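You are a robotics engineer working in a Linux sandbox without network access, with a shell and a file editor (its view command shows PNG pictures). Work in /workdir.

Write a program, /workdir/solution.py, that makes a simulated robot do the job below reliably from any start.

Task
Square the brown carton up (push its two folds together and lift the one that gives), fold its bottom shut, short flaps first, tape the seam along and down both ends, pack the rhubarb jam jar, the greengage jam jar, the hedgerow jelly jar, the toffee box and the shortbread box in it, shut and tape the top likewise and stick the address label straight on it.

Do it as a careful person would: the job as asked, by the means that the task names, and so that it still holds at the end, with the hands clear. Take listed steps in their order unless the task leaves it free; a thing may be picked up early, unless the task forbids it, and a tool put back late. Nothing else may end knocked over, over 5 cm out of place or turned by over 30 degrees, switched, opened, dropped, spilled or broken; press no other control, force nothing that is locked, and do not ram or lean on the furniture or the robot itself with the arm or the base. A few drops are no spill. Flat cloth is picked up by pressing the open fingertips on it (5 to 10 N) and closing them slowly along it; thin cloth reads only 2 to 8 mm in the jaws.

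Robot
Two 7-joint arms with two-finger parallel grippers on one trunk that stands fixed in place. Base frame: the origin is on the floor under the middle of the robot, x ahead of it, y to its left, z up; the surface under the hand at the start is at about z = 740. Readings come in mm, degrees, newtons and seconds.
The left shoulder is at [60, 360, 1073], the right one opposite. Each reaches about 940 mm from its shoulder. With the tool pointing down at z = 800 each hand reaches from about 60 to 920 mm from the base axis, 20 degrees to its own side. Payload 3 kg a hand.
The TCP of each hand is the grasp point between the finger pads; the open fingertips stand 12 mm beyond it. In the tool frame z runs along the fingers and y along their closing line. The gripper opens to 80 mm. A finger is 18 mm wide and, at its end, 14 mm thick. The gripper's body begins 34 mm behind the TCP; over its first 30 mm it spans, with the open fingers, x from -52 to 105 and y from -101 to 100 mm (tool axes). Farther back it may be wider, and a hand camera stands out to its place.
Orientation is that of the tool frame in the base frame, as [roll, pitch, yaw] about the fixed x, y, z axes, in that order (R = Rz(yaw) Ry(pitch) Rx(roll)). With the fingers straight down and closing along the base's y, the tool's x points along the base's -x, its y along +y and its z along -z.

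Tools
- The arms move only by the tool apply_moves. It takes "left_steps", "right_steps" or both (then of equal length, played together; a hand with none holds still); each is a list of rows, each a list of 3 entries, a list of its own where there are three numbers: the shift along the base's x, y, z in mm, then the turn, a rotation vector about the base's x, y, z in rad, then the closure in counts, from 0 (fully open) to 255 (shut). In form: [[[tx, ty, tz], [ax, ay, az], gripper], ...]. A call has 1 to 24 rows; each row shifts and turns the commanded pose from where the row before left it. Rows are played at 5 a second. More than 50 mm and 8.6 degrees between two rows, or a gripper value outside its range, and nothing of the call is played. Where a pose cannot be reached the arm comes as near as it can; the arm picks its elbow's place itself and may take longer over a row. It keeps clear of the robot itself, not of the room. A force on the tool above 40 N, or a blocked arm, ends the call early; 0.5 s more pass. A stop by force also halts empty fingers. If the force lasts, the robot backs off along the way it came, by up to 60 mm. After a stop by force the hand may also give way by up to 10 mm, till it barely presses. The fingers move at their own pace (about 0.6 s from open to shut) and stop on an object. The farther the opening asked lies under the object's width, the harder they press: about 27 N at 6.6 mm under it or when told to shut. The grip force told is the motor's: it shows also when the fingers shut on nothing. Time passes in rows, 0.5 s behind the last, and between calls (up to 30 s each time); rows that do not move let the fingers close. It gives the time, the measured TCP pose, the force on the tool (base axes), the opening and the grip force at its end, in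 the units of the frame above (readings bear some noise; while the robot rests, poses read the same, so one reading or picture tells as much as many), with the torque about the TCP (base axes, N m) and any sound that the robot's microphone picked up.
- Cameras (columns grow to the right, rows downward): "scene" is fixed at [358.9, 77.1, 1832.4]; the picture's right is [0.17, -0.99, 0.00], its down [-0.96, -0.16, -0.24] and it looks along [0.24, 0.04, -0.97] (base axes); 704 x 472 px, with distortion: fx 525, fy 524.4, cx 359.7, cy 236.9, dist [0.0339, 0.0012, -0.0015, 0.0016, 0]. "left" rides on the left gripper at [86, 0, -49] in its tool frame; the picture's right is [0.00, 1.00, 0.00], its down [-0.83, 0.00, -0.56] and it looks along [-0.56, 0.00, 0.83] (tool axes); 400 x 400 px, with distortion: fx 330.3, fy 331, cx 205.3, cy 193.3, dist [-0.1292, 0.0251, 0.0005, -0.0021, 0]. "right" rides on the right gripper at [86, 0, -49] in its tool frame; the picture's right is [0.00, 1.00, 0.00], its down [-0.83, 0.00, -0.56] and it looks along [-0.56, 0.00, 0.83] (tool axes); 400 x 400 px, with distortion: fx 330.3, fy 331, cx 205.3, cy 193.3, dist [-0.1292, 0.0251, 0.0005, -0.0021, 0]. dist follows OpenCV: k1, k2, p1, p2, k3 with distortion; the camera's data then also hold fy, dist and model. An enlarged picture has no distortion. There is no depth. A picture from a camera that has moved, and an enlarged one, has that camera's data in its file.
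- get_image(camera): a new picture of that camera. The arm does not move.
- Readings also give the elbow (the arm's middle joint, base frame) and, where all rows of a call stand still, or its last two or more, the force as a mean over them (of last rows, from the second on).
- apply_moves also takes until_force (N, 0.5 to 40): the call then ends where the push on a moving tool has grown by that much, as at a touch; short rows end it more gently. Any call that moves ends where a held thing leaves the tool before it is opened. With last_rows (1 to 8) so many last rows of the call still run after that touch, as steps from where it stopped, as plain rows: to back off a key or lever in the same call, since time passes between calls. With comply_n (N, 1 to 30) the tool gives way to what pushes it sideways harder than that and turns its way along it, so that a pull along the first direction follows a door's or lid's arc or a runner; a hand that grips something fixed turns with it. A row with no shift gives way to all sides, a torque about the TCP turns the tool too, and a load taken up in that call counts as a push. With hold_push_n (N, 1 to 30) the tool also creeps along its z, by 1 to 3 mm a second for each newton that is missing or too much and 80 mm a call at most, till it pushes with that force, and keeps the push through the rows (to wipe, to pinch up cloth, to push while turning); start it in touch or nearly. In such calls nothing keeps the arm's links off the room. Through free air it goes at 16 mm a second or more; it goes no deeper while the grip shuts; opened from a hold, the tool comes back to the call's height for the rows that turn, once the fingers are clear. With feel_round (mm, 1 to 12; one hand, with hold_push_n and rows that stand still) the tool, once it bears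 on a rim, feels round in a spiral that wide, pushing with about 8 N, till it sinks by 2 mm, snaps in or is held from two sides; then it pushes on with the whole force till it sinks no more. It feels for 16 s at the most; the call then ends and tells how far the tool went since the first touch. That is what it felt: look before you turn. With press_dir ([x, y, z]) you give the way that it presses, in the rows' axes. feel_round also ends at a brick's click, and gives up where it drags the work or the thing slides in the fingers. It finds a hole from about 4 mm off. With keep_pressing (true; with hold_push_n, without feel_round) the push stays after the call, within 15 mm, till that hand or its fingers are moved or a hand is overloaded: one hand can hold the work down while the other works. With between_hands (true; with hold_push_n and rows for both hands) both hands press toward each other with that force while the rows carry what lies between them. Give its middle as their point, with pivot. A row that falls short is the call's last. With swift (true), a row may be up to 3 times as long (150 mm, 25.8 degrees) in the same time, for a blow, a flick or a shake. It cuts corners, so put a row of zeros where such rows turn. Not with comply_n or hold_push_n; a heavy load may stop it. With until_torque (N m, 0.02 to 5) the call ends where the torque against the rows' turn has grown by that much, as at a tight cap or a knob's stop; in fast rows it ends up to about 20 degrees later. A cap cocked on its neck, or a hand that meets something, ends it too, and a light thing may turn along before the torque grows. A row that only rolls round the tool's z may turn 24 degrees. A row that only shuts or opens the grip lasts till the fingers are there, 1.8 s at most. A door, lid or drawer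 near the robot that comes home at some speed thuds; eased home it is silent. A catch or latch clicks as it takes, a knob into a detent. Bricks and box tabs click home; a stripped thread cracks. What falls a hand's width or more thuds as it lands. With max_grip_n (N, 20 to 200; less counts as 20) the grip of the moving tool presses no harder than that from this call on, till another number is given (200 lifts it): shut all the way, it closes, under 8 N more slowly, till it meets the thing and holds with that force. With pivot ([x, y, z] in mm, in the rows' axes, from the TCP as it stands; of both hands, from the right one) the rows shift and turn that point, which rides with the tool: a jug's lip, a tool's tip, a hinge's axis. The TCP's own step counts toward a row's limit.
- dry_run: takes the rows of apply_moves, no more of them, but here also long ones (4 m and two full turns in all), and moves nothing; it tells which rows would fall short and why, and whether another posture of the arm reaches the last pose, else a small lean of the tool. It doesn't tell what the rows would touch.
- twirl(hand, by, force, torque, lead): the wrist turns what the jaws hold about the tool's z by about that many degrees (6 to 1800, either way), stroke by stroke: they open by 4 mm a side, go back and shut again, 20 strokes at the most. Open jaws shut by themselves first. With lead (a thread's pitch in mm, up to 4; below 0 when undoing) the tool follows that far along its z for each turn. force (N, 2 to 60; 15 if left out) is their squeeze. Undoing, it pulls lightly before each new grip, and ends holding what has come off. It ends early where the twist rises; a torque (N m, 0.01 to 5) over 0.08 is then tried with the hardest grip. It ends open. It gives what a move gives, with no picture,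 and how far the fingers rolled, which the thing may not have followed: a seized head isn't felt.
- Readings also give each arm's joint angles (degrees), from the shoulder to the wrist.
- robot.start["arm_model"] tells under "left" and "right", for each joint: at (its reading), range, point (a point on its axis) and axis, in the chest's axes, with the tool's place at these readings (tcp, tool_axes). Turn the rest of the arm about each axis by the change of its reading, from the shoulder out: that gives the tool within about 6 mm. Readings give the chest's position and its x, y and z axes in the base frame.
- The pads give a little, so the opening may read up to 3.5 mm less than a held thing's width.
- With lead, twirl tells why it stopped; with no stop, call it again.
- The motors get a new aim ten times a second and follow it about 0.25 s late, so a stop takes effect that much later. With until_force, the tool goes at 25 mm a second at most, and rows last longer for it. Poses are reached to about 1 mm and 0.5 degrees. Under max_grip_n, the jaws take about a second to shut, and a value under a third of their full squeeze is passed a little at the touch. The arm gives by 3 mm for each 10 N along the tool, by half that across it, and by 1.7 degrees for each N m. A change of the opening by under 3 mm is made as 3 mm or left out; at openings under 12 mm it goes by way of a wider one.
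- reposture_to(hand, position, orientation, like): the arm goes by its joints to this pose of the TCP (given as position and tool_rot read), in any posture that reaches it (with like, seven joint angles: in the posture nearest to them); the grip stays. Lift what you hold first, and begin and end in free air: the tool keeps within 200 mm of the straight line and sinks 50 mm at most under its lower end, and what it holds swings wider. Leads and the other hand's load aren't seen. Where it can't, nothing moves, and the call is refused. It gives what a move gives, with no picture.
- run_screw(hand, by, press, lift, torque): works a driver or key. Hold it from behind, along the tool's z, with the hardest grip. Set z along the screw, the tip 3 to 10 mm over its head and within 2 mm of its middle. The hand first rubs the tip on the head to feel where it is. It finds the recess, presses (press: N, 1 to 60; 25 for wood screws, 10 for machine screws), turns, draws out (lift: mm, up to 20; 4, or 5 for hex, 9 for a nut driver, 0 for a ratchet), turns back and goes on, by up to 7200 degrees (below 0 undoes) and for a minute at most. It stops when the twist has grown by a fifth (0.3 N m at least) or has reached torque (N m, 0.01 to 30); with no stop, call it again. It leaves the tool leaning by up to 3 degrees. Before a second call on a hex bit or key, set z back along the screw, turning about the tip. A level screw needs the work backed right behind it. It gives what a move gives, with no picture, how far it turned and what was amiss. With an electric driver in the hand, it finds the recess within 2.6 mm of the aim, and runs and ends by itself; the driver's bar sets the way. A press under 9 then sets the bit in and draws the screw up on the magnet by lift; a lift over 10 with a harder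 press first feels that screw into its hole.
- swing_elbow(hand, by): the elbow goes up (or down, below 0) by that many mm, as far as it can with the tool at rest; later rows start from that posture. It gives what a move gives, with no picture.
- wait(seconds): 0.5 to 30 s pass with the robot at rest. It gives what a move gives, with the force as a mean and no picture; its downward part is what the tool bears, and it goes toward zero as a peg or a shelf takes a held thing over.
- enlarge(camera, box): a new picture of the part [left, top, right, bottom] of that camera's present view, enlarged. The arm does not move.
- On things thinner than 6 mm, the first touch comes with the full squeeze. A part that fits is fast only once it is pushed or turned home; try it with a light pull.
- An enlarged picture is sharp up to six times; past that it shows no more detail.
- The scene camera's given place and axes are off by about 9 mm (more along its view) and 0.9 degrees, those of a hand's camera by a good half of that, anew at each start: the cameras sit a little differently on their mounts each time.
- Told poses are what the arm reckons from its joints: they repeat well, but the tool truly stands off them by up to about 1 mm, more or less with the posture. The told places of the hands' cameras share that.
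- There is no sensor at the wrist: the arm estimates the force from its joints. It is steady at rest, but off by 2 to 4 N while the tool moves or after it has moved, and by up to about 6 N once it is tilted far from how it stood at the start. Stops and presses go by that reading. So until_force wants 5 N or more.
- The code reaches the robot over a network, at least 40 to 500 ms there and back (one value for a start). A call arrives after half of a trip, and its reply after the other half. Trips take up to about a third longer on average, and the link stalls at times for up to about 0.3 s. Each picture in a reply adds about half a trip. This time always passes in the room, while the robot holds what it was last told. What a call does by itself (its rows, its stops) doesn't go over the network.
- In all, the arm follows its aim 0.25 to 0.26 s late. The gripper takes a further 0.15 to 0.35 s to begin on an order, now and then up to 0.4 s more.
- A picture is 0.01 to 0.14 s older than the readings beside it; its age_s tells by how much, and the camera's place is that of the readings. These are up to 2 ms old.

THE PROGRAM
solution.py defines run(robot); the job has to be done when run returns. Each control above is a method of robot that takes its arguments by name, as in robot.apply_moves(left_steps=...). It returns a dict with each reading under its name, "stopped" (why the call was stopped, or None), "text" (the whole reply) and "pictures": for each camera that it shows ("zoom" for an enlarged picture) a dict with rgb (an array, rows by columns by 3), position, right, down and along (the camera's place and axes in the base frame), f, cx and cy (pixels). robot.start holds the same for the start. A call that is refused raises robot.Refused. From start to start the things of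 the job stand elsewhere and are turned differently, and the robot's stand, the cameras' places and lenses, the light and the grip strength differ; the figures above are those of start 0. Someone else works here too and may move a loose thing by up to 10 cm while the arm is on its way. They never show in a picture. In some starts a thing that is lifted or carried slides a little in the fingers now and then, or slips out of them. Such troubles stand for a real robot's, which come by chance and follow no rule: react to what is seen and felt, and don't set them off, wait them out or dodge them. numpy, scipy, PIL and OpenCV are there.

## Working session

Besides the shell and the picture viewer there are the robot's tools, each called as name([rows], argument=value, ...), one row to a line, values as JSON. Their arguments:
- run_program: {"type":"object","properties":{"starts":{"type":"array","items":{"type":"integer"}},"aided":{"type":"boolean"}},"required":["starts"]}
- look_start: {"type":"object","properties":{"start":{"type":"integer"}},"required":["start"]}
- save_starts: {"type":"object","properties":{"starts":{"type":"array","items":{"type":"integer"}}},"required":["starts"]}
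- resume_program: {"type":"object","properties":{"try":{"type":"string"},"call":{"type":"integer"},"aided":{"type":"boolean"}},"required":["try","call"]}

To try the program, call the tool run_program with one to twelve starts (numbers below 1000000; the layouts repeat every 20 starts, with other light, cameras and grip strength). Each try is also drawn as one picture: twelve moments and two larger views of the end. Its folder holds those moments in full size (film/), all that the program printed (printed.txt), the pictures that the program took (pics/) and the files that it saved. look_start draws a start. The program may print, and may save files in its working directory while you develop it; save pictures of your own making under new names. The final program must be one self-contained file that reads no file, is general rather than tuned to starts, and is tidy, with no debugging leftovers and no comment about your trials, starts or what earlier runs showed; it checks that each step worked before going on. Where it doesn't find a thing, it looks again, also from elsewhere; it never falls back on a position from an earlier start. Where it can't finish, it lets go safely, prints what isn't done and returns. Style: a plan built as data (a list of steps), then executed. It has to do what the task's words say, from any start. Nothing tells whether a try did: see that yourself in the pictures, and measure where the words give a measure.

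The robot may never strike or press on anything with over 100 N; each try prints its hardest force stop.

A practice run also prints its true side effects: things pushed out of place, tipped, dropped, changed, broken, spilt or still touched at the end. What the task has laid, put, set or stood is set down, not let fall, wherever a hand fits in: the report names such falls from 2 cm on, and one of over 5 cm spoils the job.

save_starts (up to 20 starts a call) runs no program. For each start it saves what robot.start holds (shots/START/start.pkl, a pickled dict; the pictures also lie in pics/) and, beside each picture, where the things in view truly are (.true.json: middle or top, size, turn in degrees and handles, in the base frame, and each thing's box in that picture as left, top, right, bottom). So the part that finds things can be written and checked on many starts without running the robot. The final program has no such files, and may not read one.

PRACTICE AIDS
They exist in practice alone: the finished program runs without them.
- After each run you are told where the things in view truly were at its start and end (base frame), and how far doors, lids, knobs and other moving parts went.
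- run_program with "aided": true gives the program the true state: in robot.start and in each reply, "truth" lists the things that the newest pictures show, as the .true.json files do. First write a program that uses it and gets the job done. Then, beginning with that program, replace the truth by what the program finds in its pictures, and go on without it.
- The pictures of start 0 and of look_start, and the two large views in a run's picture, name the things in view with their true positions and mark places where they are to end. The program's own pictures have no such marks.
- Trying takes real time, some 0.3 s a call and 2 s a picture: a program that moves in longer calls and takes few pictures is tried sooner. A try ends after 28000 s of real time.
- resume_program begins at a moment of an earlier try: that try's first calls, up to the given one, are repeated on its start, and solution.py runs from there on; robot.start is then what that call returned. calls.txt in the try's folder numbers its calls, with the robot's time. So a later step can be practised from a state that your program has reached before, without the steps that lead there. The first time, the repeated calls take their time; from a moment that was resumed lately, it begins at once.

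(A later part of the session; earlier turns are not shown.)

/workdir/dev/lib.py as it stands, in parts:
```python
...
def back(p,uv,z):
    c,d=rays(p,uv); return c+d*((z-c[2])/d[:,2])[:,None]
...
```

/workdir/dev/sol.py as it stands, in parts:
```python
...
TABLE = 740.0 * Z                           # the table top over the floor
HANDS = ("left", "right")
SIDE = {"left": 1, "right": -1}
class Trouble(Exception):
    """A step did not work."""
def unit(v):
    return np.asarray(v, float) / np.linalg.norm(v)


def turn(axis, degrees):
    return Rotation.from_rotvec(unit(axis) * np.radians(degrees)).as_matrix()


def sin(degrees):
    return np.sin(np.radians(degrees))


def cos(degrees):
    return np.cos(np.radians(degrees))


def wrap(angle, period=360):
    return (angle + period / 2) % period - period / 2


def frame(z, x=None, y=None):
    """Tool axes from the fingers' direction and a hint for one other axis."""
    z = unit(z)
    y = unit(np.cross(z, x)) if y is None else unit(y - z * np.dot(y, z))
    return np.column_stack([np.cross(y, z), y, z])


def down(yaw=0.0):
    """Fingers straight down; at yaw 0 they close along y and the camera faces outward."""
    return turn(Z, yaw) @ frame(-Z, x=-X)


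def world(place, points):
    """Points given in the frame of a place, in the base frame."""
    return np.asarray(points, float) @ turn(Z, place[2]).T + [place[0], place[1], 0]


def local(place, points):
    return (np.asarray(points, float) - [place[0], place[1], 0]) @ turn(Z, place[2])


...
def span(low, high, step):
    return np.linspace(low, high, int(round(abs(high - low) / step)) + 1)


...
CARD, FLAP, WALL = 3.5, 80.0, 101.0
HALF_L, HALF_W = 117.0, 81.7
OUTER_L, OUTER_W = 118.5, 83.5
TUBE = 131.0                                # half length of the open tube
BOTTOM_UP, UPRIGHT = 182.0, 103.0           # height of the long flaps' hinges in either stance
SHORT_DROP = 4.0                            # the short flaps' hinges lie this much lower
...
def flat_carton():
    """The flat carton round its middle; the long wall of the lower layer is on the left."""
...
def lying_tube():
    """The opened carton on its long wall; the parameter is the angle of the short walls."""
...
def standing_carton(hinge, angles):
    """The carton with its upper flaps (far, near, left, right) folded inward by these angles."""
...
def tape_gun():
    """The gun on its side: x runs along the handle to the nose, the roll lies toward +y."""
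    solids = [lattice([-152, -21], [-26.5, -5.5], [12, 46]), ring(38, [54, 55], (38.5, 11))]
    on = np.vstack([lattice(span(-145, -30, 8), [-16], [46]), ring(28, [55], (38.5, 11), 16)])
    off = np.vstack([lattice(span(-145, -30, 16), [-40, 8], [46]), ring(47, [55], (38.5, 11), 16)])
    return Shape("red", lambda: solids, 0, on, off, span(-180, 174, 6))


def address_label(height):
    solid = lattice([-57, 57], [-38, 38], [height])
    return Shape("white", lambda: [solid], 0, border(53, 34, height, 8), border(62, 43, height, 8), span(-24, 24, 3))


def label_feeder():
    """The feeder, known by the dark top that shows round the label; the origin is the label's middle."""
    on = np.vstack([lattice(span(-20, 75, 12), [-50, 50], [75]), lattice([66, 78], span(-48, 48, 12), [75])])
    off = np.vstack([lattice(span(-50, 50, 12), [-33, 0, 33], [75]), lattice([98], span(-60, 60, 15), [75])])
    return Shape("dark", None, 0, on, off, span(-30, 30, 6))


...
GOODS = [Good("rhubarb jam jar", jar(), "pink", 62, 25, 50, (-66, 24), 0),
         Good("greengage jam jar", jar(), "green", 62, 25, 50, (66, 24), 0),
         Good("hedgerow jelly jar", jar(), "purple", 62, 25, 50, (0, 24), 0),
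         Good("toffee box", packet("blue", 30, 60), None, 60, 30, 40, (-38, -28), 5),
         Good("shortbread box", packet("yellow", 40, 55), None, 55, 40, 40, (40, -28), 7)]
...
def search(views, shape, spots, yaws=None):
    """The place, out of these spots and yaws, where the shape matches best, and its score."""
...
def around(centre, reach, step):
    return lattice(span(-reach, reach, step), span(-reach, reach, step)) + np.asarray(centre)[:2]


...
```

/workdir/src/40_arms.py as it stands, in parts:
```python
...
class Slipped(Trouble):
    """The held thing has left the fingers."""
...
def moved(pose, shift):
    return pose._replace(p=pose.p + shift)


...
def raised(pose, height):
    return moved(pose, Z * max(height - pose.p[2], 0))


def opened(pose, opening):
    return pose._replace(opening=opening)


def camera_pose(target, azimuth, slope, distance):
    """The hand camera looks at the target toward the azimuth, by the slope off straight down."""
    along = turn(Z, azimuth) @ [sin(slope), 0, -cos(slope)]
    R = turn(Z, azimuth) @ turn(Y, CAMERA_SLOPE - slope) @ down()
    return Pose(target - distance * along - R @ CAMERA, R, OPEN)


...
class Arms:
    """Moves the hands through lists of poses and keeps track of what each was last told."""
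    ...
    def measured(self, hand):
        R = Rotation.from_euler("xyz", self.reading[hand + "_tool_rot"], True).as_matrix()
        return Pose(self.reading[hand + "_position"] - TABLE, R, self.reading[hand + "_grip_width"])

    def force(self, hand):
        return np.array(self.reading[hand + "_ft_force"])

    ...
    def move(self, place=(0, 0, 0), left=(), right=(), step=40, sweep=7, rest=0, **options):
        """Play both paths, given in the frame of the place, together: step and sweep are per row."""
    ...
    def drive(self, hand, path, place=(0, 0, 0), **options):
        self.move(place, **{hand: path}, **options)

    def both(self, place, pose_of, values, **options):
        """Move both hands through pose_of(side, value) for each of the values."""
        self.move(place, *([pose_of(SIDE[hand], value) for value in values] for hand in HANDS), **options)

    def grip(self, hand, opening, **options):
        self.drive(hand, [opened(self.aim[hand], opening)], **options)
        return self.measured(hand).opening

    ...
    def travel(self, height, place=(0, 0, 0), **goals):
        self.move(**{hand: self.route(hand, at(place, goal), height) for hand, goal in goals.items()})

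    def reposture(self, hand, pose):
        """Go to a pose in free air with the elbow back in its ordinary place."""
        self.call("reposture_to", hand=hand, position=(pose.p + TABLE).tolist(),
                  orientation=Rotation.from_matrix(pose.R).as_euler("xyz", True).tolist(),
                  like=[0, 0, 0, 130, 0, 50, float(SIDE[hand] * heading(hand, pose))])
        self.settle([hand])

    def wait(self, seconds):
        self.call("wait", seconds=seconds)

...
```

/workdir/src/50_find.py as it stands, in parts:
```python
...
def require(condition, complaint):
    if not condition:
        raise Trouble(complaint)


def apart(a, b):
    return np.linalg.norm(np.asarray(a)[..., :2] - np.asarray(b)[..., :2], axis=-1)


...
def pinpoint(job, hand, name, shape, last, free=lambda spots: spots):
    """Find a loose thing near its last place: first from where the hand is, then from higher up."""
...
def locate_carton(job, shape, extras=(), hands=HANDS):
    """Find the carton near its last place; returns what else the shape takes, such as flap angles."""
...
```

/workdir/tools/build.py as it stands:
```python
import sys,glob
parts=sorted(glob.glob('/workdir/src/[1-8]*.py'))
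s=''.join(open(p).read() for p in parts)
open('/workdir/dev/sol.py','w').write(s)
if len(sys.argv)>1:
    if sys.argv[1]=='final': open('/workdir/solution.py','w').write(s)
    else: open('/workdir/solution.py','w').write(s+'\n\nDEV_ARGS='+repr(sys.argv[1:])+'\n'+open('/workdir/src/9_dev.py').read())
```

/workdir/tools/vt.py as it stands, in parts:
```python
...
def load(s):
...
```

```bash
cd /workdir; cat > src/60_carton.py <<'E'
# ------------------------------------------------------------------ shaping and turning the carton

CREASE_TIME = 30                            # how long a fold is held so that it takes a set


def near(a, b, distance, angle):
    return apart(a, b) < distance and abs(wrap(a[2] - b[2], 180)) < angle


def slide_carton(job, attempt):
    """Drag the flat carton under the open fingertips to where both folds can be reached."""
    arms = job.arms
    for _ in range(5):
        locate_carton(job, flat_carton())
        job.carton[2] = wrap(job.carton[2], 180)
        if near(job.carton, job.squaring_spot, 10, 4):
            return
        pad = Pose(26 * Z, down(), OPEN)
        arms.travel(200, job.carton, right=moved(pad, 25 * Z))
        arms.drive("right", [pad], job.carton, step=10)
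        arms.drive("right", [pad], job.carton, rest=3, hold_push_n=12)
        pad = pad._replace(p=arms.aim["right"].p * Z)
        off_the_gun = job.carton + [0, np.clip(job.squaring_spot[1] - job.carton[1], 0, 25), 0]
        arms.drive("right", [at(off_the_gun, pad), at(job.squaring_spot, pad)], step=10, sweep=2, hold_push_n=12)
    raise Trouble("the flat carton does not slide to its spot")


def fence(y, z, lean=0):
    """The left fingertips, spread along the fold, with their inner edge at y, z."""
    R = frame([0, -sin(lean), -cos(lean)], x=Y)
    return Pose([0, y, z] - R @ [-9, 0, 12], R, 55)


def hook(y, z, lean=11):
    """The right hand's outer fingertip at y, z; the inner one rides on top of the carton."""
    R = turn(X, lean) @ down()
    return Pose([0, y, z] - R @ [0, -40, 12], R, OPEN)


def on_top(angle, gap):
    return hook(-OUTER_L - 160 * cos(angle), 7 + 160 * sin(angle) + gap, 0)


def overbend(job, angle):
    """Drag the upper wall well past square, let the folds set there and bring it back."""
    arms = job.arms
    arms.drive("right", [on_top(a, -2) for a in span(angle, 129, 6)], job.carton, step=8, sweep=2)
    arms.wait(CREASE_TIME)
    arms.drive("right", [on_top(a, -1) for a in span(129, 80, 7)] + [on_top(80, 15)], job.carton, step=8)
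    job.carton = np.array([*world(job.carton, -15 * Y)[:2], job.carton[2]])


def square_up(job, attempt):
    """Push the two folds together, lift the right one as it gives and set the folds square."""
    arms = job.arms
    if attempt:
        slide_carton(job, 0)
    wall = np.array([*world(job.carton, 80 * Y)[:2], job.carton[2]])
    arms.travel(200, wall, left=fence(127, 100), right=hook(-287, 100))
    arms.move(wall, [fence(123, 30), fence(123, 1)], [hook(-284, 30), hook(-284, 3.7)], step=10, until_force=15)
    arms.move(wall, [fence(100, 1)], [hook(-260, 3.7)], step=7, rest=2)
    require(arms.force("left")[1] - arms.force("right")[1] > 24, "the fingers have missed the folds")

    def opening(side, angle):
        squeeze = 15 * np.interp(angle, [6, 14, 30], [1, 0.5, 0.2]) - CARD * sin(angle)
        lean = np.interp(angle, [25, 80], [0, 35])
        if side > 0:
            return fence(115 - squeeze, 1 + 18 * sin(lean), lean)
        return hook(-115 - 160 * cos(angle) + squeeze, 160 * sin(angle) - 1.9)

    arms.both(wall, opening, (4, 6, 9, 12, 16, 20, 25, 30, 38, 45, 52, 60, 68, 75, 82, 86), step=10)
    arms.drive("right", [hook(-OUTER_L - 160 * cos(88), 150)], wall, step=4)
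    arms.drive("left", [fence(135, 22, 35), fence(175, 140, 35), fence(260, 260)], wall)
    job.carton = np.array([*world(wall, 5 * Y)[:2], wall[2]])
    overbend(job, 90)
    for _ in range(3):
        angle = locate_carton(job, lying_tube(), [85])[0]
        if angle > 78:
            job.carton[:2] = world(job.carton, -0.7 * HALF_W * cos(angle) * Y)[:2]
            return
        arms.travel(240, job.carton, right=on_top(angle - 3, 10))
        overbend(job, angle - 3)
    raise Trouble("the carton does not stay square")


def turn_over(job, sweep, outside, squeeze, opening, offset, leans, reach):
    """Squeeze the carton between the fingertips of both hands, turn it about y and set it down.

    outside is half its size between the hands, offset the height of the touch over the turning
    axis, and reach its extent from that axis: ahead, below and above.
    """
    arms = job.arms

    def press(side, state):
        angle, half, lift = state
        rolled, lean = turn(Y, angle), np.interp(angle, [0, sweep], leans)
        height = reach[0] * abs(sin(angle)) + max(reach[1] * cos(angle), -reach[2] * cos(angle))
        closing = side * rolled @ X
        R = turn(closing, -lean) @ frame(-side * Y, y=closing)
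        touch = Z * (height + lift) + rolled @ [0, side * (half + 9 * abs(sin(lean))), offset]
        return Pose(touch - 12 * R[:, 2], R, opening)

    ready = {hand: Pose(np.array([0, SIDE[hand] * (outside + 80), 320.0]), down(-90 * SIDE[hand]), opening)
             for hand in HANDS}
    arms.travel(320, job.carton, **ready)
    wide, tight = outside + 16, outside - squeeze
    arms.both(job.carton, press, [(0, wide + 10, 130), (0, wide, 20)])
    arms.both(job.carton, press, [(0, wide, 0), (0, tight, 0)], step=5, rest=3)
    arms.both(job.carton, press, [(0, tight, 15)], step=5, rest=1)
    arms.both(job.carton, press, [(angle, tight, 15) for angle in span(15, sweep, 15)])
    arms.both(job.carton, press, [(sweep, tight, 0)], step=5, rest=2)
    arms.both(job.carton, press, [(sweep, wide, 0)], step=8)
    arms.both(job.carton, press, [(sweep, wide, 60), (sweep, wide + 25, 170)])
    arms.move(job.carton, *([opened(ready[hand], OPEN)] for hand in HANDS))


def expect_flaps(job, hinge, angles, complaint, tolerance=20, hands=HANDS):
    """Find the standing carton and check that its flaps stand at about these angles."""
    seen = locate_carton(job, standing_carton(hinge, angles), angles, hands)
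    require(np.abs(seen - angles).max() < tolerance, complaint)
    return seen


def stand_bottom_up(job, attempt):
    """Stand the open tube on its far end, so that the bottom flaps point up."""
    if attempt:
        locate_carton(job, lying_tube(), [87])
    turn_over(job, 90, OUTER_L, 4.5, 50, 35, (-10, 0), (TUBE, OUTER_W, OUTER_W))
    job.carton[2] += 90
    expect_flaps(job, BOTTOM_UP, (0, 0, 0, 0), "the carton does not stand open on its end")


def on_flap(out, half, hinge, angle, reach, face=1):
    """A point on a flap's outer (1) or inner (-1) face, and the normal of that face."""
    normal = face * (out * cos(angle) + Z * sin(angle))
    return out * half + Z * hinge + reach * (Z * cos(angle) - out * sin(angle)) + normal * CARD / 2, normal


def flap_pose(out, half, hinge, angle, reach, lean, face=1, shift=0):
    """Both fingertips on a flap, spread along its hinge, the hand leaning outward."""
    point, normal = on_flap(out, half, hinge, angle, reach, face)
    along = np.cross(Z, out)
    R = turn(along, lean) @ frame(-Z, x=out)
    return Pose(point + along * shift + normal * 9 * abs(normal @ R[:, 0]) - 12 * R[:, 2], R, OPEN)


def fold_short_bottom_flaps(job, attempt):
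    """Both hands bend the short flaps far in at once, so that the light carton stays put."""
    arms = job.arms

    def pushing(side, angle):
        R = turn(Y, 10 * side) @ down(-90)
        point = on_flap(side * X, HALF_L, BOTTOM_UP - SHORT_DROP, angle, 48)[0] - 30 * Y
        return Pose(point - R @ [0, -54 * side, 12], R, OPEN)

    arms.travel(330, job.carton, **{hand: moved(pushing(SIDE[hand], -15), 70 * Z) for hand in HANDS})
    arms.both(job.carton, pushing, [-15, *span(0, 130, 13)], step=10)
    arms.wait(CREASE_TIME)
    arms.both(job.carton, pushing, [110, 90, 70, 50], step=10)
    expect_flaps(job, BOTTOM_UP, (85, 85, 0, 0), "the short bottom flaps do not stay folded")


def swing_carton(job, attempt):
    """Take the carton by one long flap and slide it round till the seam runs away from the robot."""
    arms = job.arms
    pinch = Pose(np.array([0, -HALF_W, BOTTOM_UP + 66]), down(), 40)
    arms.travel(360, left=Pose(np.array([450.0, 420, 360]), down(-45), OPEN), right=at(job.carton, moved(pinch, 60 * Z)))
    arms.drive("right", [pinch], job.carton, until_force=10)
    require(arms.grip("right", SHUT) < 8, "the flap is not between the fingers")
    places = [job.carton + (job.taping_spot - job.carton) * k for k in span(0, 1, 1 / 8)]
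    arms.drive("right", [at(place, opened(pinch, SHUT)) for place in places], step=15, sweep=4)
    arms.grip("right", 40)
    job.carton = job.taping_spot.copy()
    expect_flaps(job, BOTTOM_UP, (85, 85, 0, 0), "the flaps have sprung open")
    require(near(job.carton, job.taping_spot, 12, 5), "the carton is not on its spot")


def astride(height):
    """The left fingertips on both long flaps, one on either side of the seam, at the near end."""
    return Pose(np.array([-85, 0, height + 12.0]), down(), 50)


def require_press(job, hinge):
    arms = job.arms
    require(arms.force("left")[2] > 5 and arms.measured("left").p[2] < hinge + 22, "the long flaps do not lie shut")


def fold_long_bottom_flaps(job, attempt):
    """Crease both long flaps down over the short ones and keep them shut with the left hand."""
    arms = job.arms

    def pushing(side, angle):
        return flap_pose(side * Y, HALF_W, BOTTOM_UP, angle, 58, 27)

    arms.travel(340, job.carton, **{hand: moved(pushing(SIDE[hand], -20), 70 * Z) for hand in HANDS})
    arms.both(job.carton, pushing, [-20, *span(0, 88, 15)], step=10)
    arms.wait(CREASE_TIME)
    arms.both(job.carton, pushing, [70, 50, 30], step=10)
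    arms.move(job.carton, [moved(pushing(1, 30), [0, 30, 70])], [moved(pushing(-1, 30), [0, -60, 70])])
    arms.travel(BOTTOM_UP + 110, job.carton, left=astride(BOTTOM_UP + 65),
                right=Pose(np.array([0, -300, 330.0]), down(70), OPEN))
    job.anchor = at(job.carton, astride(BOTTOM_UP - 4))
    arms.drive("left", [job.anchor], step=6, rest=2)
    require_press(job, BOTTOM_UP)


def turn_upright(job, attempt):
    turn_over(job, 180, OUTER_W, 6.5, OPEN, -28, (-12, 12), (OUTER_L, TUBE, 53))
    expect_flaps(job, UPRIGHT, (0, 0, 0, 0), "the carton does not stand upright and open")


def spread_flaps(job, attempt):
    """Bend all four top flaps outward, two opposite ones at a time, to make room for the hand."""
    arms = job.arms

    def long(side, angle):
        return flap_pose(side * Y, HALF_W, UPRIGHT, angle, 60, np.interp(-angle, [90, 141], [8, 15]), face=-1)

    def short(side, angle):
        return flap_pose(side * X, HALF_L, UPRIGHT - SHORT_DROP, angle, 60, 3 if side > 0 else 8, face=-1)

    arms.travel(260, job.carton, **{hand: moved(long(SIDE[hand], 12), 60 * Z) for hand in HANDS})
    arms.both(job.carton, long, [12, *span(0, -141, 14)], step=12)
    arms.wait(CREASE_TIME)
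    arms.both(job.carton, long, [-120, -100, -80, -60], step=12)
    arms.travel(280, job.carton, left=Pose(np.array([135, 140, 280.0]), down(-135), OPEN),
                right=Pose(np.array([-115, -140, 280.0]), down(45), OPEN))
    arms.move(job.carton, *([moved(short(SIDE[hand], 15), 110 * Z), moved(short(SIDE[hand], 15), 30 * Z)]
                            for hand in HANDS))
    arms.both(job.carton, short, [*span(15, -60, 15), -40, -20, 0], step=12)
    arms.travel(280, job.carton, left=Pose(np.array([70, 200, 300.0]), down(-100), OPEN),
                right=Pose(np.array([-90, -200, 300.0]), down(45), OPEN))
    expect_flaps(job, UPRIGHT, SPREAD_FLAPS, "the top flaps do not stay spread", 15)
    arms.reposture("right", Pose(np.array([450.0, -400, 330]), down(45), OPEN))


def fold_short_top_flaps(job, attempt):
    """The left hand hooks each short flap in; the weight of the goods keeps the carton in place."""
    arms = job.arms
    expect_flaps(job, UPRIGHT, SPREAD_FLAPS, "the top flaps are not as they were left", 25)
    for out in (X, -X):
        def hooking(angle):
            point = on_flap(out, HALF_L, UPRIGHT - SHORT_DROP, angle, np.interp(angle, [0, 60, 108], [68, 58, 42]))[0]
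            return Pose(point - out * np.interp(angle, [85, 95], [40, 54]) + 12 * Z, down(-90), OPEN)

        arms.travel(240, job.carton, left=moved(hooking(-44), 50 * Z), right=Pose(np.array([-60, -330, 300.0]), down(80), OPEN))
        arms.drive("left", [hooking(angle) for angle in (-44, *span(-30, 90, 15), 100, 110)], job.carton, step=12)
        arms.wait(CREASE_TIME)
        arms.drive("left", [hooking(angle) for angle in (90, 70, 50)], job.carton, step=20)
    expect_flaps(job, UPRIGHT, (65, 65, -84, -84), "the short top flaps do not stay folded")


def fold_long_top_flaps(job, attempt):
    """Fold the right flap over the held short ones, then the left flap, and keep both shut with the left hand."""
    arms, carton = job.arms, job.carton

    def lifting(side, angle):
        lean = np.interp(angle, [-80, -20], [45, 30] if side > 0 else [40, 50])
        return flap_pose(side * Y, HALF_W, UPRIGHT, angle, np.interp(angle, [-60, 0], [68, 58]), lean, shift=-40 * side)

    def under(side):
        start = lifting(side, -99)
        return [moved(start, [0, 28 * side, 110]), moved(start, [0, 28 * side, 0]), start]

    def closing(angle):
        point = on_flap(Y, HALF_W, UPRIGHT, angle, np.interp(angle, [45, 90], [55, 42]))[0]
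        return Pose(point + [-85, -40, 12], down(), OPEN)

    hold = Pose(np.array([0, 45, UPRIGHT + 7.5]), down(-90), OPEN)
    arms.travel(240, carton, left=moved(hold, 50 * Z), right=under(-1)[0])
    arms.move(carton, [hold], under(-1)[1:2], step=10, rest=2)
    require(arms.force("left")[2] > 2, "the fingers have missed the short flaps")
    arms.drive("right", [lifting(-1, angle) for angle in (-99, *span(-90, 60, 15))], carton, step=12)
    arms.move(carton, [moved(hold, [0, 20, 64]), *under(1)], [lifting(-1, angle) for angle in (60, 75, 94)], step=20)
    arms.drive("left", [lifting(1, angle) for angle in span(-90, 90, 15)], carton, step=12)
    arms.drive("left", [*(lifting(1, angle) for angle in (60, 30, 0)), moved(lifting(1, 0), [0, 60, 40]),
                        moved(closing(0), [0, 100, 45]), moved(closing(0), 45 * Z), closing(0)], carton, step=20)
    arms.drive("left", [closing(angle) for angle in span(0, 90, 15)], carton, step=10, rest=2)
    arms.grip("left", 50)
    job.anchor = at(carton, astride(UPRIGHT - 4))
    arms.drive("left", [job.anchor], step=3, rest=2)
    arms.drive("right", [moved(lifting(-1, 90), [0, -30, 80]), Pose(np.array([-30, -300, 310.0]), down(90), OPEN)], carton)
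    require_press(job, UPRIGHT)


E
cat > src/70_tape.py <<'E'
# ------------------------------------------------------------------ tape and label

GRIP = np.array([-37.0, -16, 29])           # where the gun is held, in its frame as it lies
HANDLE, ROLLER_RADIUS = 22, 12.5
LEVER = np.array([176.5, -34, 0])           # from the grip to the roller
TAIL = 58                                   # how far the tape runs down each end


def take_gun(job):
    """Find the gun and close the right hand on its handle."""
    arms, grasp = job.arms, Pose(GRIP, down(), OPEN)
    for _ in range(4):
        last = job.gun
        arms.travel(220, last, right=moved(grasp, 150 * Z))
        job.gun = pinpoint(job, "right", "tape gun", tape_gun(), last)[0]
        if near(job.gun, last, 20, 12):
            break
    if job.gun_home is None:
        job.gun_home = job.gun
    arms.drive("right", [moved(grasp, 45 * Z)], job.gun)
    arms.drive("right", [grasp], job.gun, step=7)
    if abs(arms.grip("right", SHUT) - HANDLE) > 3:
        arms.drive("right", [opened(arms.aim["right"], OPEN), at(job.gun, moved(grasp, 150 * Z))], step=20)
        raise Trouble("the gun's handle is not between the fingers")


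def gun_axes(lean):
    """The upright gun: nose down at lean 0, nose ahead at 90, the roll on the far or upper side."""
    return np.column_stack([[sin(lean), 0, -cos(lean)], [cos(lean), 0, sin(lean)], -Y])


def carry_gun(job, path):
    """Move the held gun through poses in the base frame and note where it fell if it slips out."""
    arms = job.arms
    try:
        arms.drive("right", path, step=30, sweep=6, rest=2)
        if arms.measured("right").opening < HANDLE - 6:
            raise Slipped("the gun has slipped out")
    except Slipped:
        hand = arms.aim["right"]
        job.gun = np.array([*(hand.p - turn(Z, job.gun[2]) @ GRIP)[:2], job.gun[2]])
        arms.drive("right", [opened(raised(hand, 250), OPEN), Pose(raised(hand, 250).p, down(), OPEN)])
        raise


def tape_seam(job, attempt, hinge):
    """Roll the tape up the far end, along the seam and down the near end, and cut it there."""
    arms, top = job.arms, hinge + CARD / 2
    arms.drive("left", [job.anchor], step=3, rest=2)
    require_press(job, hinge)
    if not attempt:
        expect_flaps(job, hinge, (90, 90, 90, 90), "the flaps are not shut", hands=["right"])
    take_gun(job)
    carton, lever = job.carton, LEVER.copy()

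    def rolling(x, z, facing, lean, press=0, gap=0):
        """The roller on the point x, z (from the top) of a face, set deeper by what arm and grip give."""
        normal, gun = np.array([cos(facing), 0, sin(facing)]), gun_axes(lean)
        sideways = np.cross(gun[:, 2], unit(gun @ lever))
        give = 0.45 * normal + 1.05 * sideways * (sideways @ normal)
        roller = [x, 0, top + z] + normal * (ROLLER_RADIUS + gap) - press * give
        return at(carton, Pose(roller - gun @ lever, gun @ down(), SHUT))

    def roll(*points, step=4, sweep=3):
        arms.drive("right", [rolling(*point) for point in points], step=step, sweep=sweep, rest=2)

    def bear_on(x, z, facing, lean, press):
        """Press on a face and learn from the hand's pose where the roller really sits in the grip."""
        normal = np.array([cos(facing), 0, sin(facing)])
        for _ in range(4):
            roll((x, z, facing, lean, press))
            hand = arms.measured("right")
            roller = local(carton, hand.p + hand.R @ down() @ lever)
            miss = (roller - [x, 0, top + z]) @ normal - (ROLLER_RADIUS - 1)
            lever[:] += np.clip(-miss, -6, 6) * (normal @ gun_axes(lean))
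            if abs(miss) < 2.5:
                return
        raise Trouble("the roller does not meet the carton where it should")

    lifted = opened(moved(arms.aim["right"], 100 * Z), SHUT)
    carry_gun(job, [lifted, Pose(raised(lifted, 280).p + 30 * Y, gun_axes(90) @ down(), SHUT),
                    at(carton, Pose(np.array([160, -225, top + 200]), gun_axes(20) @ down(), SHUT)),
                    rolling(OUTER_L, 40, 0, -5, gap=18), rolling(OUTER_L, -TAIL, 0, -5, gap=12)])
    arms.sounds.clear()
    bear_on(OUTER_L, -TAIL, 0, -5, 6)
    roll((OUTER_L, -8, 0, -5, 6), step=6)
    roll((OUTER_L, -4, 0, -5, 0, 1), *((OUTER_L, 0, facing, -3, 0, 2) for facing in (0, 30, 60, 90)), (110, 0, 90, 0, 0, 3))
    bear_on(108, 0, 90, 0, 10)
    roll((40, 0, 90, 0, 10), step=6)
    require(any("rip" in sound for sound in arms.sounds), "the tape does not unroll")

    beside = flap_pose(Y, HALF_W, hinge, 90, 18, 50)
    arms.drive("left", [astride(top + 18), moved(astride(top + 48), 60 * Y),
                        Pose(np.array([-40, 140, top + 70]), down(-90), OPEN), moved(beside, 30 * Z), moved(beside, 3 * Z)],
               carton, step=20)
    arms.drive("left", [moved(beside, -7 * Z)], carton, step=3, rest=2)

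    roll((-30, 0, 90, 20, 10), (-105, 0, 90, 62, 6), step=8)
    roll((-114, 0, 90, 65, 6), (-115, 0, 115, 68, 4), (-117, -2, 140, 70, 1), (-OUTER_L, -4, 160, 72, 0, 1),
         (-OUTER_L, -6, 180, 75, 0, 1.5), (-OUTER_L, -10, 180, 75, 0, 1), (-OUTER_L, -12, 180, 75, 6))
    roll((-OUTER_L, -TAIL, 180, 72, 6), step=6)
    for lean in (42, 36, 30):
        roll((-OUTER_L, -TAIL, 180, lean, 6), step=6, sweep=2)
        if any("snap" in sound for sound in arms.sounds):
            break
    else:
        raise Trouble("the blade does not cut the tape")
    roll((-OUTER_L, -TAIL, 180, lean, 0, 35), step=6)
    roll((-OUTER_L, -20, 180, 60, 0, 60), (-OUTER_L, 100, 180, 60, 0, 60), step=10)
    arms.drive("left", [moved(beside, 40 * Z), Pose(np.array([0, 260, top + 160]), down(-90), OPEN)], carton, step=20)


def put_gun_back(job, attempt, hinge):
    """Lay the gun down where it was taken from."""
    arms = job.arms
    rest = at(job.gun_home, Pose(GRIP, down(), SHUT))
    if attempt:
        take_gun(job)
        way = [raised(opened(arms.aim["right"], SHUT), 110), raised(rest, 110)]
    else:
        way = [at(job.carton, Pose(np.array([-150, -255, hinge + 170.0]), gun_axes(90) @ down(), SHUT)), raised(rest, 210)]
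    carry_gun(job, way + [moved(rest, 35 * Z)])
    arms.drive("right", [moved(rest, Z)], step=6)
    arms.grip("right", OPEN)
    arms.drive("right", [moved(arms.aim["right"], 150 * Z)])
    job.gun = pinpoint(job, "right", "tape gun", tape_gun(), job.gun_home)[0]
    require(near(job.gun, job.gun_home, 25, 15), "the gun does not lie in its place")
    job.gun_home = None


def check_tape(job, attempt, hinge):
    """With both hands off, the flaps have to stay shut."""
    expect_flaps(job, hinge, (90, 90, 90, 90), "the tape does not hold the flaps shut", 12)


def label_pose(x, z, pitch, opening):
    """The right hand pointing ahead and down by the pitch, one finger over the other."""
    return Pose(np.array([x, 0, z], float), turn(Y, pitch - 90) @ down(90), opening)


def stick_label(job, attempt):
    """Peel the label off by its free end, lay it lengthwise on the right flap and press it down."""
    arms = job.arms
    for _ in range(3):
        last = job.label
        arms.travel(280, right=camera_pose(world(last, 75 * Z), 90, 11, 240))
        view = arms.look("right")
        guess = search([view], label_feeder(), around(last, 120, 4), span(-30, 30, 3))[0]
        job.label, quality = fit([view], address_label(75), guess, [15, 15, 6], (5, 2.5))
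        if near(job.label, last, 25, 20):
            break
    require(quality[0] > 0.6, "the label is not on its feeder")
    arms.travel(170, job.label, right=label_pose(-90, 169, 50, 50))
    arms.drive("right", [label_pose(-90, 89, 50, 50), label_pose(-45, 89, 50, 50)], job.label, step=12, rest=2)
    arms.drive("right", [label_pose(-37, 111, 50, 50)], job.label, step=5, rest=1)
    arms.grip("right", SHUT, max_grip_n=20)
    arms.drive("right", [label_pose(-20, 159, 50, SHUT), label_pose(-10, 229, 50, SHUT)], job.label, step=8, rest=1)

    top = UPRIGHT + CARD / 2
    flap = np.array([*world(job.carton, [0, -38, 0])[:2], job.carton[2]])
    arms.drive("right", [raised(arms.aim["right"], 260), at(flap, label_pose(-27, 260, 40, SHUT)),
                         at(flap, label_pose(-27, top + 80, 40, SHUT))], rest=2)
    arms.drive("right", [label_pose(x, top + z, pitch, SHUT) for x, z, pitch in ((-27, 68, 40), (-40, 48, 45), (-47, 30, 50))],
               flap, step=4, rest=1)
    arms.grip("right", 12)
    arms.drive("right", [label_pose(-70, top + 30, 50, 12)], flap, step=3, rest=1)
    arms.drive("right", [label_pose(-90, top + 90, 50, 12)], flap, step=10)
    for x in (38, 0, -38):
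        press = Pose(np.array([x, 0, top + 9]), turn(X, 10) @ down(90), 8)
        arms.drive("right", [moved(press, 25 * Z)], flap, step=20)
        arms.drive("right", [press], flap, step=5, rest=3)
        arms.drive("right", [moved(press, 25 * Z)], flap, step=10)


def check_label(job, attempt):
    arms, top = job.arms, UPRIGHT + CARD / 2
    aimed = np.array([*world(job.carton, [0, -38, 0])[:2], job.carton[2]])
    arms.travel(260, right=camera_pose(world(aimed, top * Z), 90, 20, 260))
    view = arms.look("right")
    guess = search([view], address_label(top), around(aimed, 40, 3))[0]
    place, quality = fit([view], address_label(top), guess, [15, 15, 6], (5, 2.5))
    require(quality[0] > 0.5 and near(place, aimed, 25, 6), "the label is not straight on the carton")


E
cat > src/80_plan.py <<'E'
# ------------------------------------------------------------------ the plan

def clear_hands(job, attempt=0):
    """Lift both hands away from the work."""
    job.arms.travel(330, **{hand: Pose(np.array([430.0, SIDE[hand] * 400, 360]), down(-45 * SIDE[hand]), OPEN)
                            for hand in HANDS})


Step = namedtuple("Step", "name action tries arguments", defaults=(3, ()))
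PLAN = [Step("survey the table", survey),
        Step("calibrate the cameras", calibrate),
        Step("find the things", find_things),
        Step("tell the goods apart", name_goods),
        Step("clear the work spot", clear_work_spot, 10),
        Step("slide the carton to the work spot", slide_carton),
        Step("square the carton up", square_up),
        Step("stand it bottom up", stand_bottom_up),
        Step("fold the short bottom flaps", fold_short_bottom_flaps),
        Step("swing the seam into line", swing_carton),
        Step("fold the long bottom flaps", fold_long_bottom_flaps),
        Step("tape the bottom", tape_seam, 6, [BOTTOM_UP]),
        Step("put the tape gun back", put_gun_back, 6, [BOTTOM_UP]),
        Step("check the bottom tape", check_tape, 1, [BOTTOM_UP]),
        Step("turn the carton upright", turn_upright),
        Step("spread the top flaps", spread_flaps),
        *(Step(f"pack the {good.name}", pack, 6, [good]) for good in GOODS),
        Step("fold the short top flaps", fold_short_top_flaps),
        Step("fold the long top flaps", fold_long_top_flaps),
        Step("tape the top", tape_seam, 6, [UPRIGHT]),
        Step("put the tape gun back", put_gun_back, 6, [UPRIGHT]),
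        Step("check the top tape", check_tape, 1, [UPRIGHT]),
        Step("stick the label on", stick_label),
        Step("check the label", check_label, 1),
        Step("clear the hands", clear_hands)]


def perform(job, step):
    """Try a step till it works or its tries are used up."""
    for attempt in range(step.tries):
        try:
            step.action(job, attempt, *step.arguments)
            return True
        except Trouble as trouble:
            print(f"{step.name}: {trouble}")
    return False


def run(robot):
    job = Job(robot)
    for index, step in enumerate(PLAN):
        if not perform(job, step):
            print("Not done: " + "; ".join(step.name for step in PLAN[index:]))
            return
    print("The carton is packed, taped and labelled.")
E
cat > src/9_dev.py <<'E'
import pickle, os, sys, traceback, copy, time
np.set_printoptions(precision=1, suppress=True, linewidth=200)
OPT = dict(a.split('=') for a in DEV_ARGS if '=' in a)
LOG = open('log.txt', 'w', buffering=1)
def log(*a): print(*a, file=LOG)
def f0(v): return ','.join(f'{x:.0f}' for x in v)
class Spy:
    def __init__(s, robot, n):
        s._r = robot; s.n = n; s.start = robot.start; s.Refused = robot.Refused; s.T = {}; s.note(robot.start); s.step = ''
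    def note(s, r):
        s.now = {t['name'].replace('brown carton ', ''): t for t in r.get('truth') or []}; s.T.update(s.now); s.seen = getattr(s, 'seen', {})
        for k in s.now: s.seen[k] = s.n
    def state(s):
        ab = {'back': 'B', 'front': 'F', 'left': 'L', 'right': 'R', 'bottom': 'b', 'top': 't', 'flap': '', 'wall': 'w'}
        c = s.now.get('brown carton')
        return (f"({f0(c['centre'])} y{c['yaw']:.1f} t{c['tilt']:.0f}) " if c else '') + ' '.join(f"{''.join(ab.get(w, w) for w in n.split())}{v['now']:.0f}" for n, v in sorted(s.now.items()) if 'now' in v and abs(v['now']) > 2)
    def __getattr__(s, name):
        def call(**kw):
            s.n += 1
            try: r = getattr(s._r, name)(**kw)
            except s._r.Refused as e:
                log(s.n, name, 'REFUSED', e); raise
            s.note(r)
            if 'left_position' in r and name != 'get_image':
                fr = [f for f in traceback.extract_stack()[:-1] if f.name not in ('call', 'play', 'move', 'drive', 'both', 'grip', 'travel', 'reposture', 'wait', 'roll')][-1]
                o = f'{s.n} {fr.name}:{fr.lineno} {name[:4]}'
                for h in HANDS:
                    if h + '_steps' in kw or kw.get('hand') == h:
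                        o += f" |{h[0]} {f0(r[h + '_position'] - TABLE)} F{f0(r[h + '_ft_force'])} w{r[h + '_grip_width']:.0f} q{f0(r[h + '_joint angles'])}"
                        if r[h + '_grasp_force'] > 8:
                            R = Rotation.from_euler('xyz', r[h + '_tool_rot'], True).as_matrix()
                            for k, t in s.now.items():
                                d = (np.array(t['centre']) - r[h + '_position']) @ R
                                if 'now' not in t and k != 'brown carton' and np.linalg.norm(d) < 62: o += f" <{k[:4]} {f0(d)} t{t['tilt']:.0f}>"
                log(o, s.state(), [l for l in r['text'].splitlines() if l.startswith('heard')] or '', r['stopped'] or '')
            return r
        return call
_look = Arms.look
def look(self, hand):
    v = _look(self, hand); spy = self.robot; os.makedirs('views', exist_ok=True)
    pickle.dump((hand, self.reading['pictures'][hand], tuple(self.measured(hand)), self.gains[hand], dict(self.mount_error), dict(spy.T), dict(spy.seen), spy.step), open(f'views/{spy.n:03d}.pkl', 'wb'))
    return v
Arms.look = look
_fit = fit
def fit(views, shape, guess, *a, **k):
    v, q = _fit(views, shape, guess, *a, **k); log('   fit', shape.colour, np.array(guess), '->', v, (q * 100).round().astype(int)); return v, q
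def run(robot):
    first, n = 0, 0
    if 'from' in OPT:
        src, first = OPT['from'].split(':'); first = int(first)
        n, state, armstate = pickle.load(open(f'/workdir/runs/{src}/state{first}.pkl', 'rb'))
    spy = Spy(robot, n); job = Job(spy)
    if 'from' in OPT:
        job.__dict__.update(state); aim = armstate.pop('aim'); job.arms.__dict__.update(armstate); job.arms.aim = {h: Pose(*p) for h, p in aim.items()}
    for i, step in list(enumerate(PLAN))[first:int(OPT.get('until', 99))]:
        state = {k: v for k, v in job.__dict__.items() if k not in ('arms', 'views', 'anchor')}
        state['anchor'] = job.anchor and tuple(job.anchor)
        if isinstance(job.anchor, tuple) and not isinstance(job.anchor, Pose): job.anchor = Pose(*job.anchor)
        pickle.dump((spy.n, state, dict(aim={h: tuple(p) for h, p in job.arms.aim.items()}, gains=job.arms.gains, mount_error=job.arms.mount_error)), open(f'state{i}.pkl', 'wb'))
        spy.step = i; log(f'== {i} {step.name} @{spy.n} t={job.arms.reading["clock"]:.0f}')
        step = step._replace(tries=min(step.tries, int(OPT.get('tries', 99)))) if step.tries <= 3 else step
        try: ok = perform(job, step)
        except Exception:
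            print(traceback.format_exc()[-700:]); ok = False
        log('   est', job.carton, 'goods', {k[:4]: (v[:2] - spy.T[k]['centre'][:2]).round().tolist() for k, v in job.goods.items() if k in spy.T})
        if not ok:
            print('FAILED', i, step.name, spy.n); return
    print('ok', spy.n)
E
python3 tools/build.py until=8 tries=1 && python3 -c "import sys; sys.path.insert(0,'dev'); import sol" && python3 -m pyflakes dev/sol.py 2>/dev/null | head
```

```text
(no output)
```

run_program(starts=[3], aided=true)

```text
start 3: the program crashed; ended at 0 s after 0 calls; force stops 0; side effects: none; picture: runs/050_start3/film.png
truly, at the start (base frame, mm): brown carton middle [604.0, 57.0, 742.0], turned -76.0 degrees; rhubarb jam jar middle [482.0, 299.0, 771.0], turned -50.0 degrees; brown carton inside top [560.0, 46.0, 823.0], turned -76.0 degrees; greengage jam jar middle [597.0, 236.0, 771.0], turned 162.0 degrees; hedgerow jelly jar middle [454.0, 211.0, 771.0], turned 11.0 degrees; toffee box middle [644.0, 324.0, 770.0], turned 15.0 degrees; shortbread box middle [739.0, 379.0, 767.0], turned -131.0 degrees; address label middle [685.0, -470.0, 815.0], turned -90.0 degrees; brown carton back bottom flap middle [554.0, -120.0, 751.0], turned to 0.0 degrees (shut 90.0, open 0.0); brown carton back wall middle [642.0, -98.0, 751.0], turned to 178.0 degrees (shut 90.0, open 0.0); brown carton left top flap middle [680.0, 112.0, 748.0], turned to 0.0 degrees (shut 90.0, open 0.0); brown carton left wall middle [595.0, 91.0, 748.0], turned to 2.0 degrees (shut 90.0, open 0.0); red tape gun middle [615.0, -311.0, 769.0], turned -1.0 degrees; brown carton front bottom flap middle [515.0, 35.0, 742.0], turned to 0.0 degrees (shut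 90.0, open 0.0); brown carton left bottom flap middle [510.0, 70.0, 748.0], turned to 0.0 degrees (shut 90.0, open 0.0); brown carton front top flap middle [692.0, 79.0, 742.0], turned to 0.0 degrees (shut 90.0, open 0.0)
truly, at the end (base frame, mm): brown carton middle [604.0, 57.0, 742.0], turned -76.0 degrees; rhubarb jam jar middle [482.0, 299.0, 771.0], turned -50.0 degrees; brown carton inside top [560.0, 46.0, 823.0], turned -76.0 degrees; greengage jam jar middle [597.0, 236.0, 771.0], turned 162.0 degrees; hedgerow jelly jar middle [454.0, 211.0, 771.0], turned 11.0 degrees; toffee box middle [644.0, 324.0, 770.0], turned 15.0 degrees; shortbread box middle [739.0, 379.0, 767.0], turned -131.0 degrees; address label middle [685.0, -470.0, 815.0], turned -90.0 degrees; brown carton back bottom flap middle [554.0, -120.0, 751.0], turned to 0.0 degrees (shut 90.0, open 0.0); brown carton back wall middle [642.0, -98.0, 751.0], turned to 178.0 degrees (shut 90.0, open 0.0); brown carton left top flap middle [680.0, 112.0, 748.0], turned to 0.0 degrees (shut 90.0, open 0.0); brown carton left wall middle [595.0, 91.0, 748.0], turned to 2.0 degrees (shut 90.0, open 0.0); red tape gun middle [615.0, -311.0, 769.0], turned -1.0 degrees; brown carton front bottom flap middle [515.0, 35.0, 742.0], turned to 0.0 degrees (shut 90.0, open 0.0); brown carton left bottom flap middle [510.0, 70.0, 748.0], turned to 0.0 degrees (shut 90.0, open 0.0); brown carton front top flap middle [692.0, 79.0, 742.0], turned to 0.0 degrees (shut 90.0, open 0.0)
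truly, parts that move: brown carton back bottom flap turns from 90 (shut) to 0 (open) degrees: 0 at the start, 0 to 0 on the way, 0 at the end; brown carton back wall turns from 90 (shut) to 0 (open) degrees: 178 at the start, 178 to 178 on the way, 178 at the end; brown carton left top flap turns from 90 (shut) to 0 (open) degrees: 0 at the start, 0 to 0 on the way, 0 at the end; brown carton left wall turns from 90 (shut) to 0 (open) degrees: 2 at the start, 2 to 2 on the way, 2 at the end; brown carton front bottom flap turns from 90 (shut) to 0 (open) degrees: 0 at the start, 0 to 0 on the way, 0 at the end; brown carton left bottom flap turns from 90 (shut) to 0 (open) degrees: 0 at the start, 0 to 0 on the way, 0 at the end; brown carton front top flap turns from 90 (shut) to 0 (open) degrees: 0 at the start, 0 to 0 on the way, 0 at the end
Traceback (most recent call last):
  File "solution.py", line 1482, in run
    spy = Spy(robot, n); job = Job(spy)
  File "solution.py", line 1439, in __init__
    s._r = robot; s.n = n; s.start = robot.start; s.Refused = robot.Refused; s.T = {}; s.note(robot.start); s.step = ''
                                                                                       ~~~~~~^^^^^^^^^^^^^
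  File "solution.py", line 1442, in note
    for k in s.now: s.seen[k] = s.n
                    ~~~~~~^^^
TypeError: 'function' object does not support item assignment
```

```bash
cd /workdir; sed -i "s/s.T = {}; s.note(robot.start)/s.T = {}; s.seen = {}; s.note(robot.start)/; s/; s.seen = getattr(s, 'seen', {})//" src/9_dev.py; python3 tools/build.py until=8 tries=1; wc -l src/*
```

```text
   88 src/10_head.py
  106 src/20_things.py
  213 src/30_vision.py
  165 src/40_arms.py
  134 src/50_find.py
  198 src/55_goods.py
  285 src/60_carton.py
  184 src/70_tape.py
   54 src/80_plan.py
   68 src/9_dev.py
 1495 total
```

run_program(starts=[3], aided=true)

```text
start 3: the program ran to its end; ended at 72 s after 40 calls; force stops 0; side effects: gift shortbread is still touched; picture: runs/051_start3/film.png
truly, at the start (base frame, mm): brown carton middle [604.0, 57.0, 742.0], turned -76.0 degrees; rhubarb jam jar middle [482.0, 299.0, 771.0], turned -50.0 degrees; brown carton inside top [560.0, 46.0, 823.0], turned -76.0 degrees; greengage jam jar middle [597.0, 236.0, 771.0], turned 162.0 degrees; hedgerow jelly jar middle [454.0, 211.0, 771.0], turned 11.0 degrees; toffee box middle [644.0, 324.0, 770.0], turned 15.0 degrees; shortbread box middle [739.0, 379.0, 767.0], turned -131.0 degrees; address label middle [685.0, -470.0, 815.0], turned -90.0 degrees; brown carton back bottom flap middle [554.0, -120.0, 751.0], turned to 0.0 degrees (shut 90.0, open 0.0); brown carton back wall middle [642.0, -98.0, 751.0], turned to 178.0 degrees (shut 90.0, open 0.0); brown carton left top flap middle [680.0, 112.0, 748.0], turned to 0.0 degrees (shut 90.0, open 0.0); brown carton left wall middle [595.0, 91.0, 748.0], turned to 2.0 degrees (shut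 90.0, open 0.0); red tape gun middle [615.0, -311.0, 769.0], turned -1.0 degrees; brown carton front bottom flap middle [515.0, 35.0, 742.0], turned to 0.0 degrees (shut 90.0, open 0.0); brown carton left bottom flap middle [510.0, 70.0, 748.0], turned to 0.0 degrees (shut 90.0, open 0.0); brown carton front top flap middle [692.0, 79.0, 742.0], turned to 0.0 degrees (shut 90.0, open 0.0)
truly, at the end (base frame, mm): brown carton middle [604.0, 57.0, 742.0], turned -76.0 degrees; rhubarb jam jar middle [482.0, 299.0, 771.0], turned -50.0 degrees; greengage jam jar middle [597.0, 236.0, 771.0], turned 162.0 degrees; hedgerow jelly jar middle [454.0, 211.0, 771.0], turned 11.0 degrees; toffee box middle [644.0, 324.0, 770.0], turned 15.0 degrees; shortbread box middle [740.0, 379.0, 767.0], turned -131.0 degrees; address label middle [685.0, -470.0, 815.0], turned -90.0 degrees; brown carton left top flap middle [680.0, 112.0, 748.0], turned to 0.0 degrees (shut 90.0, open 0.0); brown carton front top flap middle [692.0, 79.0, 742.0], turned to 0.0 degrees (shut 90.0, open 0.0); brown carton left wall middle [595.0, 91.0, 748.0], turned to 2.0 degrees (shut 90.0, open 0.0); carton leaflet middle [931.0, 85.0, 873.0], turned -87.0 degrees; brown carton left bottom flap middle [510.0, 70.0, 748.0], turned to 0.0 degrees (shut 90.0, open 0.0); puzzle leaflet middle [849.0, 160.0, 513.0], turned -90.0 degrees; red tape gun middle [615.0, -311.0, 769.0], turned -1.0 degrees; brown carton front bottom flap middle [515.0, 35.0, 742.0], turned to 0.0 degrees (shut 90.0, open 0.0); label feeder middle [711.0, -470.0, 777.0], turned -90.0 degrees
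truly, parts that move: brown carton back bottom flap turns from 90 (shut) to 0 (open) degrees: 0 at the start, 0 to 0 on the way, 0 at the end; brown carton back wall turns from 90 (shut) to 0 (open) degrees: 178 at the start, 178 to 178 on the way, 178 at the end; brown carton left top flap turns from 90 (shut) to 0 (open) degrees: 0 at the start, 0 to 0 on the way, 0 at the end; brown carton left wall turns from 90 (shut) to 0 (open) degrees: 2 at the start, 2 to 2 on the way, 2 at the end; brown carton front bottom flap turns from 90 (shut) to 0 (open) degrees: 0 at the start, 0 to 0 on the way, 0 at the end; brown carton left bottom flap turns from 90 (shut) to 0 (open) degrees: 0 at the start, 0 to 0 on the way, 0 at the end; brown carton front top flap turns from 90 (shut) to 0 (open) degrees: 0 at the start, 0 to 0 on the way, 0 at the end; brown carton back top flap turns from 90 (shut) to 0 (open) degrees: 0 at the start, 0 to 0 on the way, 0 at the end
hand: path}, **options)
    ~~~~~~~~~^^^^^^^^^^^^^^^^^^^^^^^^^^^^^^^^^^
  File "solution.py", line 516, in move
    self.play({hand: track[first:first + 25] for hand, track in tracks.items()}, options)
    ~~~~~~~~~^^^^^^^^^^^^^^^^^^^^^^^^^^^^^^^^^^^^^^^^^^^^^^^^^^^^^^^^^^^^^^^^^^^^^^^^^^^^
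  File "solution.py", line 522, in play
    stopped = self.call("apply_moves", **rows, **options)["stopped"]
              ~~~~~~~~~^^^^^^^^^^^^^^^^^^^^^^^^^^^^^^^^^^
  File "solution.py", line 489, in call
    reply = getattr(self.robot, control)(**arguments)
  File "solution.py", line 1463, in call
    d = (np.array(t['centre']) - r[h + '_position']) @ R
                  ~^^^^^^^^^^
KeyError: 'centre'

FAILED 4 clear the work spot 40
```

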